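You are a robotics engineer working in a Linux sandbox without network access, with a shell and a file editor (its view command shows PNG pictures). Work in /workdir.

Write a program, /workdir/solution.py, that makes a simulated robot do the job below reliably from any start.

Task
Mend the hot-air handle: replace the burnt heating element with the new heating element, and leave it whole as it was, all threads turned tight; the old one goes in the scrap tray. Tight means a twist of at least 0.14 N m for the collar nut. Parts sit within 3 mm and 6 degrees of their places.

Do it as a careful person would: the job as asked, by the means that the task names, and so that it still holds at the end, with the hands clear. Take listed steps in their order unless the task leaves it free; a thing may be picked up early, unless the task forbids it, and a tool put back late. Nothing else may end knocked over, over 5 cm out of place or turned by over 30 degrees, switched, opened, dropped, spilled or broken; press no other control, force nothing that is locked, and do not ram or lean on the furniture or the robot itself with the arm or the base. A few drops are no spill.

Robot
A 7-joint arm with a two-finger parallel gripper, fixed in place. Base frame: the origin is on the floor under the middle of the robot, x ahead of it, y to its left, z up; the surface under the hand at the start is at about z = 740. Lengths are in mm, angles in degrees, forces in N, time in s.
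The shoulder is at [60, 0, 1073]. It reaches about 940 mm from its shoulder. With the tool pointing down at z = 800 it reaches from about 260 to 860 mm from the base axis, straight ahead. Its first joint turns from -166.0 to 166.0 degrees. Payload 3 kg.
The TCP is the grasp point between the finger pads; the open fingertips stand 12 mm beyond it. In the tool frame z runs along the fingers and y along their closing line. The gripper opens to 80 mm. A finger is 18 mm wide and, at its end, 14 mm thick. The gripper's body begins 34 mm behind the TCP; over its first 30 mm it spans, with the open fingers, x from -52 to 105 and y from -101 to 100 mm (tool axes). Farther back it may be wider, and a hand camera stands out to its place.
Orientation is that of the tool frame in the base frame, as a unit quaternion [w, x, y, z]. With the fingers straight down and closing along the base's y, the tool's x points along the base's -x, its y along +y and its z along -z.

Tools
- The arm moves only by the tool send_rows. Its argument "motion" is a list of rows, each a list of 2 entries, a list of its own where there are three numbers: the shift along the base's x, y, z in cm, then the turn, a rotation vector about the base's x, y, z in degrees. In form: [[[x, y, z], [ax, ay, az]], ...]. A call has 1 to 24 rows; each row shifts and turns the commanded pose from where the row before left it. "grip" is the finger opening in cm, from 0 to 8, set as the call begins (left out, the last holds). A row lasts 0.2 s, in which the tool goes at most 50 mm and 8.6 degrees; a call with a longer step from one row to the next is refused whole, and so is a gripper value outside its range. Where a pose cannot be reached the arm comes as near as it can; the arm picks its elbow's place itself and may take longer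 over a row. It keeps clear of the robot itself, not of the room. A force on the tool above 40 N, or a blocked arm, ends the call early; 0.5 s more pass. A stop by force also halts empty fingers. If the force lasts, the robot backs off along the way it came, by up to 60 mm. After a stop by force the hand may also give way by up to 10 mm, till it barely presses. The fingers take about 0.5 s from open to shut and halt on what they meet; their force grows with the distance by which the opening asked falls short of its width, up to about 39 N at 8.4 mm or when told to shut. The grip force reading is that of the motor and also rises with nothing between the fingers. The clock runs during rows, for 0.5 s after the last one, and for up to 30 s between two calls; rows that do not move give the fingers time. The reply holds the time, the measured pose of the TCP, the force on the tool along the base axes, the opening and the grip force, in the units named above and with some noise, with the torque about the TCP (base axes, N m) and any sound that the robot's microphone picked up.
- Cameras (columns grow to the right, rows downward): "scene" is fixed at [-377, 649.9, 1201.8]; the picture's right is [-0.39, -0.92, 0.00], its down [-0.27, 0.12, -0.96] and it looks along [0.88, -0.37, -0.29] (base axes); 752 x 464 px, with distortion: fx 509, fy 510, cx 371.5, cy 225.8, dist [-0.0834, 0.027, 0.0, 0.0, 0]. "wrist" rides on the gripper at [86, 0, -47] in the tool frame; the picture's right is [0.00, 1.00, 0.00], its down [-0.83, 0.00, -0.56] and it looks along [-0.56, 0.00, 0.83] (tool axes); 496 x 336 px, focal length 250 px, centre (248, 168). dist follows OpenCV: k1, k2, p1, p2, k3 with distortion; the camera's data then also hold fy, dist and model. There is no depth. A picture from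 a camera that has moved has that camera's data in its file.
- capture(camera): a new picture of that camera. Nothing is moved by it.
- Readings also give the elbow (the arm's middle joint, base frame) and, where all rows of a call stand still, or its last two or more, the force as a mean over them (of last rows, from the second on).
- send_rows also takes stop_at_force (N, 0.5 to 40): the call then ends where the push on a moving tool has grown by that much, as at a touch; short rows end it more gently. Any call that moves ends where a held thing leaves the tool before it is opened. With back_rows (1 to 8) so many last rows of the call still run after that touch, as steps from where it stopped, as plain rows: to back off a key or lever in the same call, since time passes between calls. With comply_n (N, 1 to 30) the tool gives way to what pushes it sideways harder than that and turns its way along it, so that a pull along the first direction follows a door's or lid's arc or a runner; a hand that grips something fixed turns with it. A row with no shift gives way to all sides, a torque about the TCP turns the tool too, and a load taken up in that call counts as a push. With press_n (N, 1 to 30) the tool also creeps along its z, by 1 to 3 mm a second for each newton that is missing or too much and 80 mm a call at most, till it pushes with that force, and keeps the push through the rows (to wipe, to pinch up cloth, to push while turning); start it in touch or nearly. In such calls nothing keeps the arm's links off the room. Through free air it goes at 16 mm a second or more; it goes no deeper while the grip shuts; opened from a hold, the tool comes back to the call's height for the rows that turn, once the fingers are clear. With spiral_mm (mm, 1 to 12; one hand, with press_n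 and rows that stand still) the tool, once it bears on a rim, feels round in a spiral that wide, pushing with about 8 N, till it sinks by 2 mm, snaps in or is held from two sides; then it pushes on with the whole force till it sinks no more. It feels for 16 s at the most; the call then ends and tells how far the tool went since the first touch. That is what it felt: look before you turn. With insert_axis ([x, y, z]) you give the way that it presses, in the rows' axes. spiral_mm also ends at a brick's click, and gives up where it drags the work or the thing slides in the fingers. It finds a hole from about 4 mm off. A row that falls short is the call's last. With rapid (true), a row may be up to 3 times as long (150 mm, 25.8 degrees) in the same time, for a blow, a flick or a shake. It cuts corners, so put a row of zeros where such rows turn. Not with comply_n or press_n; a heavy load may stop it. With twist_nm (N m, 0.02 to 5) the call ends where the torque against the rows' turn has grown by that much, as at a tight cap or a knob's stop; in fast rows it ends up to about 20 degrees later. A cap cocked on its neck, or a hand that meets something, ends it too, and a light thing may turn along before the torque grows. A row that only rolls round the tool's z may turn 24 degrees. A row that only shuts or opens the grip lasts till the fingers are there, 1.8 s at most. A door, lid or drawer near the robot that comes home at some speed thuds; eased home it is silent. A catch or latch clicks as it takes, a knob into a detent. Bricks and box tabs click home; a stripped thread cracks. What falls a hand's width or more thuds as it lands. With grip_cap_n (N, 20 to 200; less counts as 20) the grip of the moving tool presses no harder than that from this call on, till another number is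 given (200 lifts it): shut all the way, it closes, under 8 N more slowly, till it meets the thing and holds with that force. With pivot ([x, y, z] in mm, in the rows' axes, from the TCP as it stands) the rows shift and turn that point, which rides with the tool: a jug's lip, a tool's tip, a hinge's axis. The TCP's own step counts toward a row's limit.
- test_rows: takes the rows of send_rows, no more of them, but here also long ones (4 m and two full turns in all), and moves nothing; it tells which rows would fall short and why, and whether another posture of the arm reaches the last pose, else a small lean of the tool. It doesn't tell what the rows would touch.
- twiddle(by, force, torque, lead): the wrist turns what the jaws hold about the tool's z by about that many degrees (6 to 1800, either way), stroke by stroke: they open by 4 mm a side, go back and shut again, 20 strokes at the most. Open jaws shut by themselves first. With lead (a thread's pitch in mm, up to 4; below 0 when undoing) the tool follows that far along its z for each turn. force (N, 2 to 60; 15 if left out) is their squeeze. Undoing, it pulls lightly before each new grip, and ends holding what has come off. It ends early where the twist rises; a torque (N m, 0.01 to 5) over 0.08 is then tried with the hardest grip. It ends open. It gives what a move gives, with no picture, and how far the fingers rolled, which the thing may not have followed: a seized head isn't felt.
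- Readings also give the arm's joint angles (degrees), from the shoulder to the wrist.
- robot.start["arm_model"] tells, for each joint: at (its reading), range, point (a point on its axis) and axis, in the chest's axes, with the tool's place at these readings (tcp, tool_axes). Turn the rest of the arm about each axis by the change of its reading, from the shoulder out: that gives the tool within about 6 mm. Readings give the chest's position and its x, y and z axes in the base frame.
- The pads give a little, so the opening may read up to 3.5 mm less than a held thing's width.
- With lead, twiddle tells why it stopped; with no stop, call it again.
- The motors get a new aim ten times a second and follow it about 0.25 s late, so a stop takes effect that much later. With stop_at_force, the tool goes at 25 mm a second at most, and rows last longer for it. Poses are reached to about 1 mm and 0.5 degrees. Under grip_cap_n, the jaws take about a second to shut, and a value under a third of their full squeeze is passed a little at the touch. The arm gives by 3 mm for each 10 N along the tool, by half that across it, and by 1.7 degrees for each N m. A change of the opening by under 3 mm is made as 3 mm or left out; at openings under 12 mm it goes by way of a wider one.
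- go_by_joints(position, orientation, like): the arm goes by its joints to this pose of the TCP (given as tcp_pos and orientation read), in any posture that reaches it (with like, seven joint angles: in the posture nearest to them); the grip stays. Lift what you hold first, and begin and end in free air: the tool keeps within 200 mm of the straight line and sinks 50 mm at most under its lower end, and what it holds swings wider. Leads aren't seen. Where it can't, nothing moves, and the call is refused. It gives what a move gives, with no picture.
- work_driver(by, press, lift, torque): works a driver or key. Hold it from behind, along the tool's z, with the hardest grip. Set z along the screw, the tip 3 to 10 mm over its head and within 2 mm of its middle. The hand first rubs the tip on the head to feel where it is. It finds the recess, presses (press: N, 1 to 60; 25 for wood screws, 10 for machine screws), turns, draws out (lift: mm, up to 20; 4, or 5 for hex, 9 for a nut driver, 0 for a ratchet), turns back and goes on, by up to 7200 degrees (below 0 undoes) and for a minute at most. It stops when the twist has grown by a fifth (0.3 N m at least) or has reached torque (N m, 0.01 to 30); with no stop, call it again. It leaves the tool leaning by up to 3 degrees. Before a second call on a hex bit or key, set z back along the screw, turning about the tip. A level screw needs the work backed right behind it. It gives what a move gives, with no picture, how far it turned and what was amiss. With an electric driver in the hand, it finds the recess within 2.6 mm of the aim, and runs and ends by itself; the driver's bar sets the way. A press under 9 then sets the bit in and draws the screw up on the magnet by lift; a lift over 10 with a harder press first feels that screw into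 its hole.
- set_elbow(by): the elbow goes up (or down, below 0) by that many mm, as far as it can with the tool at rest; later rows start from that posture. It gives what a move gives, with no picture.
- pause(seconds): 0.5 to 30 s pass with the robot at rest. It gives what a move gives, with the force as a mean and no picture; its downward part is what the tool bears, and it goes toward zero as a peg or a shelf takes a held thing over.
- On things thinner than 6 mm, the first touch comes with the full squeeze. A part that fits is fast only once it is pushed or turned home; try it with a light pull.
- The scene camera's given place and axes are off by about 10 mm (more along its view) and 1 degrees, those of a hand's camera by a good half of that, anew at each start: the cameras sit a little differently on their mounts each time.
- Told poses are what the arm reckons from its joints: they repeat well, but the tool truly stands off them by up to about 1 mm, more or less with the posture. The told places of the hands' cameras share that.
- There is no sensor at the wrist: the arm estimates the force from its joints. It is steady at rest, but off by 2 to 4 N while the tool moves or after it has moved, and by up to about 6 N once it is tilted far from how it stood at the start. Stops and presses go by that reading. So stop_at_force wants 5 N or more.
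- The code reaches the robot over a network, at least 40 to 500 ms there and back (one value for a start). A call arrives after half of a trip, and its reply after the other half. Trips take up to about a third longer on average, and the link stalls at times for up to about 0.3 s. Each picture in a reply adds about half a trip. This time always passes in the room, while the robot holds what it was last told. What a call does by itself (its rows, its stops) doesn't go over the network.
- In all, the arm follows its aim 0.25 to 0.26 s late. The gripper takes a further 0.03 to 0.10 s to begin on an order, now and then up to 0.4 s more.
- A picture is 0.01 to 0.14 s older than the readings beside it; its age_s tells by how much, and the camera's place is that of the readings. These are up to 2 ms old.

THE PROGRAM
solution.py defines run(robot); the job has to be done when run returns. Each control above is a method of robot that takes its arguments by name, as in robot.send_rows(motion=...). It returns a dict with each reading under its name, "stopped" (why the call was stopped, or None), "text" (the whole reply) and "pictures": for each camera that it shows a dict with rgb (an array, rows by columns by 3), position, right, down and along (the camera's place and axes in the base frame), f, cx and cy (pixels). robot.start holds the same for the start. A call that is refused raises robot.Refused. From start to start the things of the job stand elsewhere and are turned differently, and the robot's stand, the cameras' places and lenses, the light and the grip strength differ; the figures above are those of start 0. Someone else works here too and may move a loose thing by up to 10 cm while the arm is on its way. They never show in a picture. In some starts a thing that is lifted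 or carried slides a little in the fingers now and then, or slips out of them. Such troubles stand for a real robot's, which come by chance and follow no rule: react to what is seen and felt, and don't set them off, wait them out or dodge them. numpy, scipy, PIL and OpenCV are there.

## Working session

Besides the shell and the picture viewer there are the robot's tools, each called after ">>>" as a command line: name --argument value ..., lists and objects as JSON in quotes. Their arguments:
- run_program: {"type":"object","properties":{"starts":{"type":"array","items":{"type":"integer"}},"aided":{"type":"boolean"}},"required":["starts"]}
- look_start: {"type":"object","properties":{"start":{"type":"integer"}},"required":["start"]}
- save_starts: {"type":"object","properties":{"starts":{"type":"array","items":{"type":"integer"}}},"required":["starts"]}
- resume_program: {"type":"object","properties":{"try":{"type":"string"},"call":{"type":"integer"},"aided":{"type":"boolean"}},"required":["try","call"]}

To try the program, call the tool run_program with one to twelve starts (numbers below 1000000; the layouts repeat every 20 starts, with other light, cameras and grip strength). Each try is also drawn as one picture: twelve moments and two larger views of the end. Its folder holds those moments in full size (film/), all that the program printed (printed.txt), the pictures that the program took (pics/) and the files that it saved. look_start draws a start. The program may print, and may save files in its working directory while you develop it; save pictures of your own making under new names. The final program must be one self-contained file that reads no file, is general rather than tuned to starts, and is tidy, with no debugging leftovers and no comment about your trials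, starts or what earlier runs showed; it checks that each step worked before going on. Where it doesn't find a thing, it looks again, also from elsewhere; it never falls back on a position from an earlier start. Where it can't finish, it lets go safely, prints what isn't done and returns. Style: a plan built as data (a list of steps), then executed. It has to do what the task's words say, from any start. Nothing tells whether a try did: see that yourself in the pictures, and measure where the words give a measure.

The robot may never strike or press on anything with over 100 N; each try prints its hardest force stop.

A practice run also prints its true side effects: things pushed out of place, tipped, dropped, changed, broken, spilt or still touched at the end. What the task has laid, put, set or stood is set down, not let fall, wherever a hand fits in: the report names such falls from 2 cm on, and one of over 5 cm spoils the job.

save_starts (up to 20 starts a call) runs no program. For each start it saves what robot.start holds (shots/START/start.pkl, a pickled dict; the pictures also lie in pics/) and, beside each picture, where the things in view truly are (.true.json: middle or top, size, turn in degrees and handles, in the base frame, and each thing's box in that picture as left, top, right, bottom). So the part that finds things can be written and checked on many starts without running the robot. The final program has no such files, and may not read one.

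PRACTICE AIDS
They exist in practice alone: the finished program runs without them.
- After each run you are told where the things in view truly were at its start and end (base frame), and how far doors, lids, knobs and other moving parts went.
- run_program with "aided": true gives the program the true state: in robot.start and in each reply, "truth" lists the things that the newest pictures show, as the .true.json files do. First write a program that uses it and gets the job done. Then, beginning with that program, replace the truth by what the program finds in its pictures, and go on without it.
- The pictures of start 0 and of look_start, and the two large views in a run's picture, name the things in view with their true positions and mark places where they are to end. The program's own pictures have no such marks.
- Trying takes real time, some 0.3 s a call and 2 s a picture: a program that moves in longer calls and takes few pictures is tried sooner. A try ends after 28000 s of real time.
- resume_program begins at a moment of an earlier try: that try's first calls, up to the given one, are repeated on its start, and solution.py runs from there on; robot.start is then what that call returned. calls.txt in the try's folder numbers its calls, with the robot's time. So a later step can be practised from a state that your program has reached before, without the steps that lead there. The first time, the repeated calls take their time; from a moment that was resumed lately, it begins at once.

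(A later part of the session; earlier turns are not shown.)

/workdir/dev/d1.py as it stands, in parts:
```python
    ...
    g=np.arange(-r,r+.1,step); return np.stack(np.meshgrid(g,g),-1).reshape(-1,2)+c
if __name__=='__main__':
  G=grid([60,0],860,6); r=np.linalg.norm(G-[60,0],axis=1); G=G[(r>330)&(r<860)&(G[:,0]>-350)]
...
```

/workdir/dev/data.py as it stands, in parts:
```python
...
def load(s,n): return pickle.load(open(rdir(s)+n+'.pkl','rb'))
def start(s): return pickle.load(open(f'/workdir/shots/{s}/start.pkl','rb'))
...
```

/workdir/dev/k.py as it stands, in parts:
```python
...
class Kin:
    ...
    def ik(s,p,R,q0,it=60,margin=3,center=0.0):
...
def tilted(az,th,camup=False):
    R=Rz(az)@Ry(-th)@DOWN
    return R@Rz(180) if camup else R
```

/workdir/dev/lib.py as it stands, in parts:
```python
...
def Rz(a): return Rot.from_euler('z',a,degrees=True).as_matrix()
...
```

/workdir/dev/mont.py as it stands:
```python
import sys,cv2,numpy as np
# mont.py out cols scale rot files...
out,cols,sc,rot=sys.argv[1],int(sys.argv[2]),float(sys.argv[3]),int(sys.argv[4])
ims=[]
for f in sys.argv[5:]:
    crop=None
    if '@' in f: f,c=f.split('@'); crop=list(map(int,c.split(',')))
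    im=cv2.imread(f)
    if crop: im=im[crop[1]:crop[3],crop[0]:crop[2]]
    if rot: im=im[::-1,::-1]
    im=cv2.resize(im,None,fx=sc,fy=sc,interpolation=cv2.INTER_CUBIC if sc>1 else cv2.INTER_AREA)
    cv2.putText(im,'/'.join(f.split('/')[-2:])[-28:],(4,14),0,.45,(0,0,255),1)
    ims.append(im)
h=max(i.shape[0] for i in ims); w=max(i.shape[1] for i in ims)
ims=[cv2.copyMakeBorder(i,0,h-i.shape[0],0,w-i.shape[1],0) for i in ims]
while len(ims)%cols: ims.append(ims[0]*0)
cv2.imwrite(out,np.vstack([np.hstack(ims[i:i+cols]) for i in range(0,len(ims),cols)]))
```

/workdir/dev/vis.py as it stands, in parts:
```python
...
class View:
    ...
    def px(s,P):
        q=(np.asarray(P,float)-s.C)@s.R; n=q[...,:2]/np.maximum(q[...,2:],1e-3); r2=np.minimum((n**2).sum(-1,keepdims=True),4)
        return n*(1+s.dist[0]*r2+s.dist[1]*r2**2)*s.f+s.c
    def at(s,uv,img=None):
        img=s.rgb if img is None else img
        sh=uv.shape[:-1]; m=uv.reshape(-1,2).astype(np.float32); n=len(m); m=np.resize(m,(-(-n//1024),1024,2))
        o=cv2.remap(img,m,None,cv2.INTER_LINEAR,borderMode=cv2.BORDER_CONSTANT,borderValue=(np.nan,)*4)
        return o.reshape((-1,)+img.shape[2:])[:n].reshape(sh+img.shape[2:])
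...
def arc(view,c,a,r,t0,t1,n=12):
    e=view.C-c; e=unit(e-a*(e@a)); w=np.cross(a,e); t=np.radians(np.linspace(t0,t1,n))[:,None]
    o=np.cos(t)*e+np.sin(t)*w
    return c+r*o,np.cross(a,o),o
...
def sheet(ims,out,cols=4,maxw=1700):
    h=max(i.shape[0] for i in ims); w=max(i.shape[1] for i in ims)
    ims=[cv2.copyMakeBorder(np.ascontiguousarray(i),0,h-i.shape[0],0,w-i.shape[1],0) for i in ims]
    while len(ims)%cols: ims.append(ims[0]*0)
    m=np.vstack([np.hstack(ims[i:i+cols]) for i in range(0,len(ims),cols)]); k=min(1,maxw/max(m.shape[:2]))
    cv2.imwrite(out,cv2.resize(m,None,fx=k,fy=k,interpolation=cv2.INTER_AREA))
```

```bash
cd /workdir/dev && cat > m1.py <<'E'
from vis import *
CAL=pickle.load(open('cal.pkl','rb'))
def frame(s):
    x=CAL[s]; H=np.r_[x[6:8],0]; rad=np.degrees(np.arctan2(H[1],H[0]-60)); uy=rad+(x[8]-rad+45)%90-45
    return H,Rz(uy)
def views(s,n=6): return [View(load(s,'v%d'%i)['pic'],CAL[s][:6]) for i in range(n)]
U,V_=np.meshgrid(np.arange(260,-240,-2.),np.arange(300,-220,-2.),indexing='ij')
if __name__=='__main__':
  ims=[]
  for s in range(20):
    H,F=frame(s); P=H+np.stack([U,V_,U*0+744],-1)@F.T
    st=[]
    for v in views(s):
        img=v.rgb.copy(); img[225:,:200]=np.nan; img[225:,296:]=np.nan
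        pl=np.median(v.at(v.px(arc(v,H+Z*746,Z,37,-100,100)[0])),0)
        st.append(v.at(v.px(P),img)/pl*170)
    m=np.nan_to_num(np.nanmedian(st,0)).clip(0,255).astype(np.uint8)[:,:,::-1].copy(); cv2.putText(m,str(s),(4,240),0,.6,(0,0,255),2); ims.append(m)
  sheet([cv2.resize(i,None,fx=1.3,fy=1.3) for i in ims],'m0.png',5)
E
python m1.py 2>&1 | grep -v -i warn; python - <<'E'
import json
for s in (0,20,4,24,13,33,10,30):
    T=json.load(open(f'/workdir/shots/{s}/pics/000_scene.true.json'))
    T=T if isinstance(T,list) else T.get('things',T)
    print(s,[(t['name'],t.get('centre'),t.get('yaw')) for t in T if 'element' in t['name'] or 'tray' in t['name']])
E
```

```text
0 [('new heating element', [224.0, 421.0, 747.0], 5.0)]
20 [('new heating element', [224.0, 421.0, 747.0], 5.0)]
4 [('new heating element', [280.0, 733.0, 748.0], 39.0)]
24 [('new heating element', [280.0, 733.0, 748.0], 39.0)]
13 [('new heating element', [444.0, 763.0, 747.0], -167.0)]
33 [('new heating element', [444.0, 763.0, 747.0], -167.0)]
10 [('new heating element', [132.0, 673.0, 750.0], -75.0)]
30 [('new heating element', [132.0, 673.0, 750.0], -75.0)]
```

View /workdir/dev/m0.png

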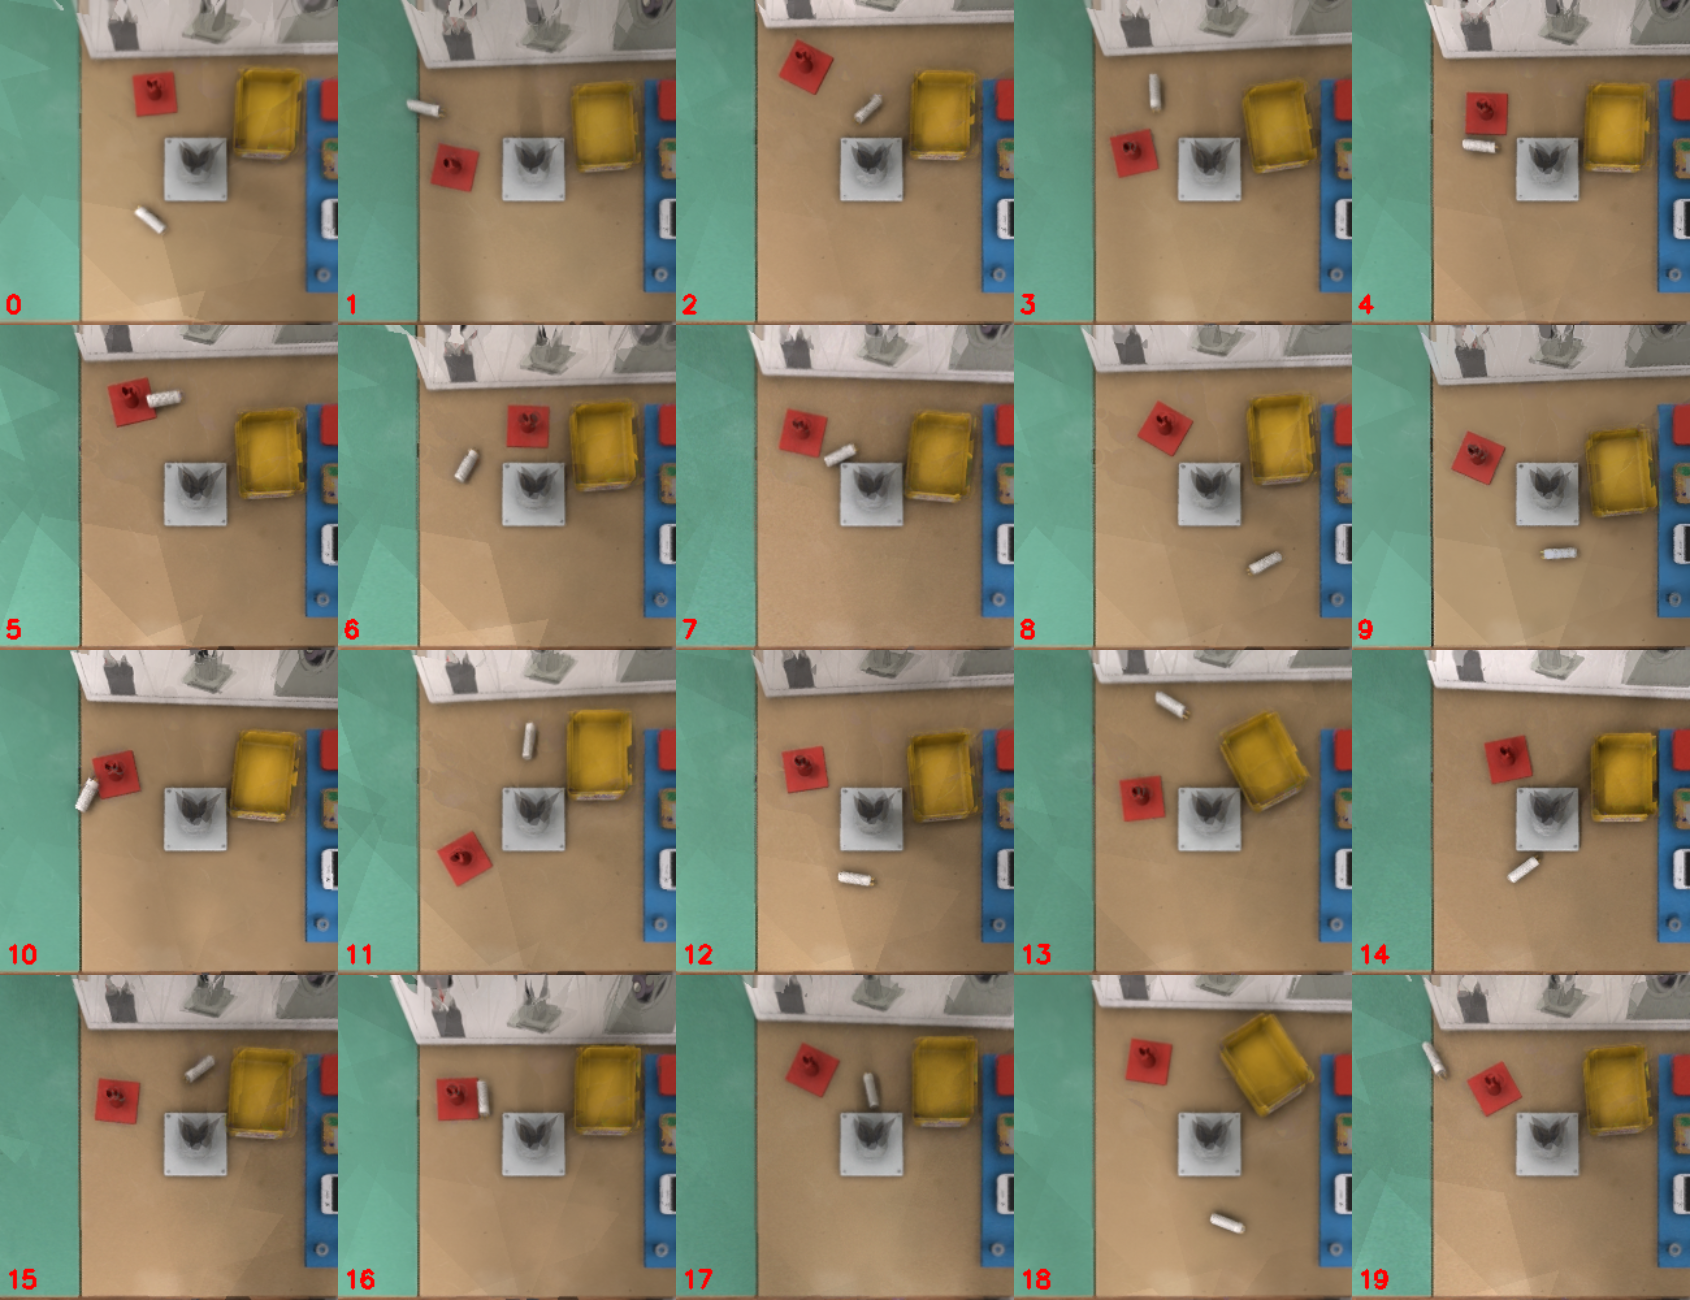

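```bash
cd /workdir/dev && cat > t4.py <<'E'
from vis import *
from k import Kin,tilted
K=Kin(start(0))
print(start(0)['arm_model'])
def margin(q): return np.minimum(q-K.rng[:,0],K.rng[:,1]-q).min()
for th in (45,40):
 for r in (454,490,530,570,600,650,691):
  o=[]
  for az in (-28,-18,-8,152,162,172):
    R=tilted(az,th); p=np.array([60+r,0,900.])
    best=None
    for q7 in (-170,-90,0,90):
        q,ok=K.ik(p,R,[0,10,0,110,0,60,q7],center=0,margin=2)
        if ok and (best is None or margin(q)>margin(best)): best=q
    o.append('--' if best is None else '%2.0f %s'%(margin(best),np.int32(best)))
  print(th,r,o[1],'|',o[4],'|',[x[:2] for x in o])
E
python t4.py
```

```text
{'at': [24.96, -28.72, 3.43, 129.08, 1.64, 79.64, 27.67], 'range': [[-164.0, 164.0], [-99.0, 99.0], [-164.0, 164.0], [6.0, 174.0], [-164.0, 164.0], [-33.0, 179.0], [-209.0, 119.0]], 'point': [[60.0, 0.0, 0.0], [60.0, 0.0, 0.0], [-77.6, -64.1, 277.1], [-14.3, -29.1, 316.7], [332.3, 155.3, 328.5], [332.3, 155.3, 328.5], [410.2, 196.1, 221.4]], 'axis': [[0.0, 0.0, 1.0], [-0.422, 0.9066, 0.0], [-0.4356, -0.2028, 0.877], [-0.4689, 0.8828, -0.0288], [0.8711, 0.4568, -0.1805], [-0.4645, 0.8856, -0.0007], [-0.0002, -0.0009, -1.0]], 'slides': [False, False, False, False, False, False, False], 'tcp': [410.2, 196.0, 121.4], 'tool_axes': [[-1.0, -0.0002, 0.0002], [-0.0002, 1.0, -0.0009], [-0.0002, -0.0009, -1.0]]}
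45 454 -- | 42 [ -14   24   11  111    6   87 -167] | [' 5', '--', ' 2', '46', '42', '37']
45 490 -- | 44 [ -16   30   13  102    4   91 -165] | ['--', '--', ' 2', '48', '44', '39']
45 530  2 [  24   12  -27  133 -136   10 -207] | 46 [ -16   37   15   91    2   95 -163] | ['11', ' 2', ' 2', '51', '46', '40']
45 570  2 [  26   18  -29  125 -134    6 -207] | 47 [ -16   45   16   78    1  100 -161] | ['14', ' 2', ' 2', '53', '47', '41']
45 600  7 [ 59  44 -66 135 -39 -26  77] | 47 [ -15   52   17   66    0  106 -160] | ['17', ' 7', ' 5', '50', '47', '42']
45 650 14 [ 46  39 -52 127 -28 -18  61] | -- | ['23', '14', '11', '31', '--', '--']
45 691 19 [ 37  40 -43 119 -23 -13  55] | -- | ['28', '19', '23', '--', '--', '--']
40 454 -- | 42 [ -14   21   10  115    5   81 -167] | ['11', '--', ' 2', '46', '42', '37']
40 490  3 [ 17  13  -3 154  42 -29 -12] | 43 [ -15   27   12  107    4   85 -165] | ['--', ' 3', ' 2', '48', '43', '38']
40 530  9 [ 34  18 -22 148  35 -23  -4] | 45 [ -16   33   14   96    2   89 -163] | ['18', ' 9', ' 5', '50', '45', '40']
40 570 14 [ 36  22 -26 141  32 -19  -1] | 47 [ -16   41   16   84    0   94 -162] | ['21', '14', '10', '53', '47', '41']
40 600 17 [ 36  26 -28 135  30 -16   0] | 48 [ -15   47   17   73    0   98 -160] | ['24', '17', '17', '54', '48', '42']
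40 650 22 [ 37  32 -42 125 -31 -10  57] | 37 [  -3   62    0   45    9  111 -164] | ['31', '22', '25', '41', '37', '32']
40 691 32 [ 16  32 -23 111 -66   0  85] | -- | ['34', '32', '28', '--', '--', '--']
```

```bash
cd /workdir && ls runs/008_start0 runs/007_start0 | tr '\n' ' '; python dev/mont.py dev/m0.png 3 1.1 1 runs/008_start0/{e0,e1,e2,e3,e4,s0,s2}.png runs/008_start0/sock*.png
```

```text
runs/007_start0: b0.pkl b0.png b1.pkl b1.png b2.pkl b2.png b3.pkl b3.png b4.pkl b4.png b5.pkl b5.png b6.pkl b6.png b7.pkl b7.png b8.pkl b8.png calls.txt film film.png pics printed.txt solution.py  runs/008_start0: calls.txt e0.pkl e0.png e1.pkl e1.png e2.pkl e2.png e3.pkl e3.png e4.pkl e4.png film film.png pics printed.txt s0.pkl s0.png s1.pkl s1.png s2.pkl s2.png s3.pkl s3.png sock45_0.pkl sock45_0.png sock45_20.pkl sock45_20.png sock85_20.pkl sock85_20.png solution.py 
```

View /workdir/dev/m0.png

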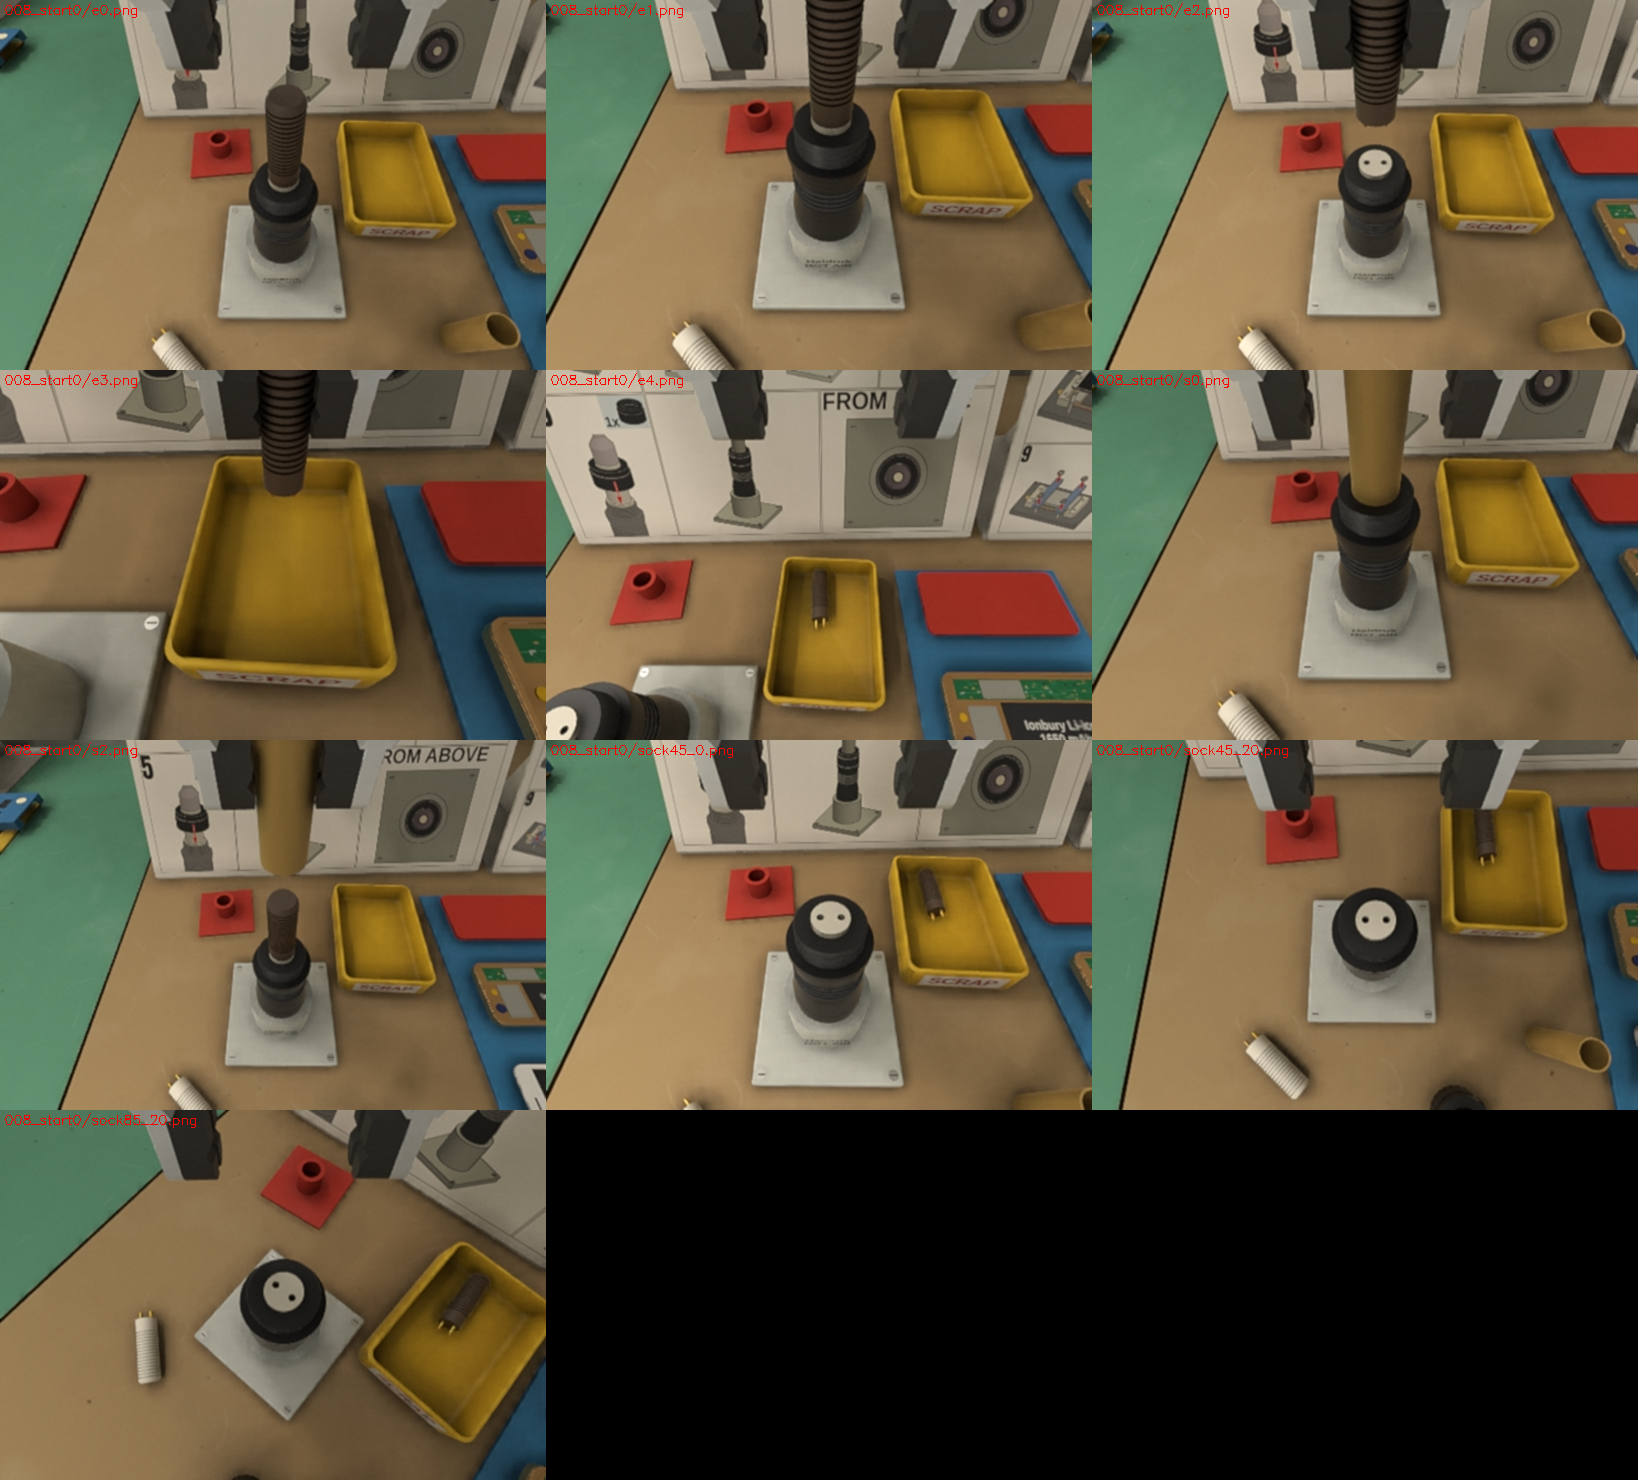

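```bash
cd /workdir && tail -n +1 dev/e3.py dev/e4.py dev/e8.py | cut -c1-220; df -h /workdir | tail -1; head -c 1500 runs/013_start0/printed.txt; head -5 runs/013_start0/calls.txt | cut -c1-200
```

```text
==> dev/e3.py <==
def run(robot):
    a=B(robot); K=Kin(robot.start)
    H=np.array([327,426,740.]); rad=np.degrees(np.arctan2(H[1],H[0]-60))
    a.show()
    a.rows([((0,0,0.04),(0,0,0))]*24); a.rows([((0,0,0.04),(0,0,0))]*24); a.show('48x0.04')
    a.rows([((0,0,0.14),(0,0,0))]*14); a.show('14x0.14')
    a.rows([((0,0,-2),(0,0,0))]); a.show('-2')
    for i in range(5): a.rows([((0,0,0.3),(0,0,0))]); a.show('.3')
    a.sync()
    N=H+Z*124
    for k in range(6):
        a.go(N,tilted(rad+20,60),grip=5.5); a.fine(N)
        a.rows([O],grip=0,grip_cap_n=30); a.show('closed')
        a.go(None,tilted(rad+120,60),rstep=7); a.show('turned'); print(a.last['text'].split('\n')[-1] if 'sound' in a.last['text'] else '')
        a.rows([O]*3); f0=np.array(a.last['ft_force']); p0=a.p
        a.rows([((0,0,3),(0,0,0)),O,O,O]); print('  pull',np.round(a.p-p0,1),np.round(a.last['ft_force']-f0,1))
        a.truth(keys=['nut'])
        free=a.p[2]-p0[2]>1
        a.rows([((0,0,-3),(0,0,0)),O])
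        a.rows([O],grip=5.5); a.truth(keys=['nut'])
        if free: break

==> dev/e4.py <==
def run(robot):
    a=B(robot); K=Kin(robot.start)
    H=np.array([327,426,740.]); rad=np.degrees(np.arctan2(H[1],H[0]-60)); u=np.array([.707,.707,0]); v=np.array([-.707,.707,0])
    a.go(None,tilted(rad+70,60),grip=6)
    a.go(a.cp-a.cR[:,2]*70+Z*20); a.go(a.cp+Z*120)
    R=down(45); p=H+Z*260
    q,ok=K.ik(p,R,[rad,0,0,125,0,60,10]); a.joints(p,R,q); a.show()
    G=H+Z*164
    a.go(G+Z*40,grip=4.5); a.go(G,step=15); a.fine(G); a.show(); a.snap('b0')
    a.rows([O],grip=0,grip_cap_n=20); a.show('closed')
    a.go(G+Z*10,step=2,hold=3); a.show('up'); a.truth('b1','wrist')
    a.go(G+Z*85,step=10,hold=3); a.show('up'); a.truth('b2','wrist')
    S=H-u*110-v*60
    a.go(S+Z*250); a.go(S+Z*75); a.show(); a.truth('b3','wrist')
    for z in (60,55,50,48,47,46,45):
        a.go(S+Z*z,step=3,hold=3); a.show(z)
    a.truth('b4','wrist')
    a.rows([O],grip=4.5); a.go(S+Z*250); a.truth('b5','wrist')
    a.go(H+Z*260,grip=8); a.truth('b6','wrist')
    a.go(H+Z*190); a.truth('b7','wrist')
    a.go(H+Z*260)
    R=tilted(rad+70,50); p=H+Z*170-R[:,2]*60
    q,ok=K.ik(p+Z*120,R,[rad-10,13,0,146,92,59,-156],center=10); a.joints(p+Z*120,R,q)
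    a.go(p); a.truth('b8','wrist')

==> dev/e8.py <==
def run(robot):
    a=B(robot); K=Kin(robot.start)
    H=np.array([327,426,740.]); rad=np.degrees(np.arctan2(H[1],H[0]-60))
    N=H+Z*119.5
    def yaw():
        r=robot.capture(camera='wrist'); return [t['yaw'] for t in r['truth'] if 'nut' in t['name']]
    def az(): z=a.R[:,2]; return np.degrees(np.arctan2(z[1],z[0]))-rad
    a.go(N,tilted(rad+80,60),grip=5.5); a.fine(N); a.rows([O],grip=0,grip_cap_n=20)
    a.go(None,tilted(rad+20,60)); print(yaw(),a.last['ft_torque'])
    a.go(N,tilted(rad+20,60),grip=5.5,hold=2)
    for cap in (20,200):
        a.go(N,tilted(rad+115,60),grip=5.5); a.fine(N); a.rows([O],grip=0,grip_cap_n=cap); print('cap',cap,yaw(),a.last['ft_torque'])
        for i in range(16):
            a.rows([((0,0,0),(0,0,-2.5))]*2+[O]); print('%.1f'%az(),yaw(),a.last['ft_torque'][2],a.last['ft_force'],a.last['gripper_width'],a.last['grasp_force'],a.last.get('heard'))
        t=a.last['ft_torque'][2]
        a.rows([O,O],grip=5.5); print('open',yaw(),a.last['ft_torque'][2]-t)
/dev/vda        252G  1.9G   80G   3% /
[-13.0] [-0.32, 0.26, 0.04]
cap 20 [-13.0] [0.41, 0.01, -0.09]
110.1 [-18.0] -0.06 [3.0, -0.8, 2.6] 37.2 18.8 None
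105.0 [-23.0] -0.07 [3.0, -1.1, 1.4] 37.2 18.7 None
99.9 [-28.0] -0.01 [3.8, 0.1, 0.8] 37.2 18.5 None
95.1 [-32.0] 0.22 [4.2, -0.5, 0.7] 37.2 18.6 None
90.2 [-37.0] 0.23 [4.7, 1.0, 0.4] 37.2 18.8 None
85.3 [-39.0] 0.56 [6.1, 1.8, 2.1] 37.2 19.3 None
80.3 [-39.0] 0.52 [7.2, 0.1, 2.6] 37.2 18.7 None
74.9 [-39.0] 0.26 [6.7, -4.1, 2.3] 37.1 17.1 None
69.9 [-39.0] 0.07 [5.9, -1.3, 2.0] 36.4 18.5 None
65.7 [-39.0] 0.56 [6.8, 0.9, 2.7] 36.6 18.6 None
60.5 [-39.0] 0.6 [6.2, 4.6, 1.8] 36.9 20.2 None
55.6 [-39.0] 0.55 [6.7, 1.5, 1.9] 37.2 21.9 None
50.7 [-39.0] 0.45 [5.3, -1.0, 1.5] 37.1 21.2 None
45.1 [-39.0] 0.21 [3.7, 0.8, 2.7] 37.1 20.7 None
40.0 [-39.0] 0.09 [5.5, 4.1, 2.8] 36.6 18.2 None
35.8 [-39.0] 0.46 [5.3, 1.8, 4.0] 36.6 19.2 None
open [-39.0] -0.35000000000000003
cap 200 [-39.0] [0.57, 0.38, -0.07]
110.8 [-39.0] 0.47 [4.5, -2.9, 0.9] 36.9 39.0 None
105.5 [-39.0] 0.18 [2.3, -1.4, 2.3] 36.7 39.0 None
100.5 [-39.0] 0.39 [2.1, -0.2, 2.7] 36.4 38.9 None
96.2 [-39.0] 1.1 [3.9, -1.3, 2.1] 36.4 38.8 None
91.1 [-39.0] 1.06 [2.4, 1.3, 4.3] 36.6 39.1 None
85.5 [-39.0] 0.78 [2.4, -0.1, 4.2] 36.9 39.0 None
81.5 [-39.0] 1.04 [5.1, -2.6, 2.8] 36.9 39.1 None
75.0 [-39.0] 0.35 [3.3, -0.8, 2.3] 36.6 39.0 None
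70.6 [-39.0] 0.32 [3.3, 1.0, 1.7] 36.4 39.1 None
66.6 [-39.0] 1.0 [1.3, 1.5, 2.9] 36.2 38.8 None
61.5 [-39.0] 0.96 [1.2, 3.0, 1.5] 36.6 39.1 None
55.8 [-39.0] 0.58 [0.7, 1.1 2.2 s send_rows
2 6.2 s go_by_joints
3 7.9 s send_rows
4 8.1 s capture
5 8.3 s capture
```

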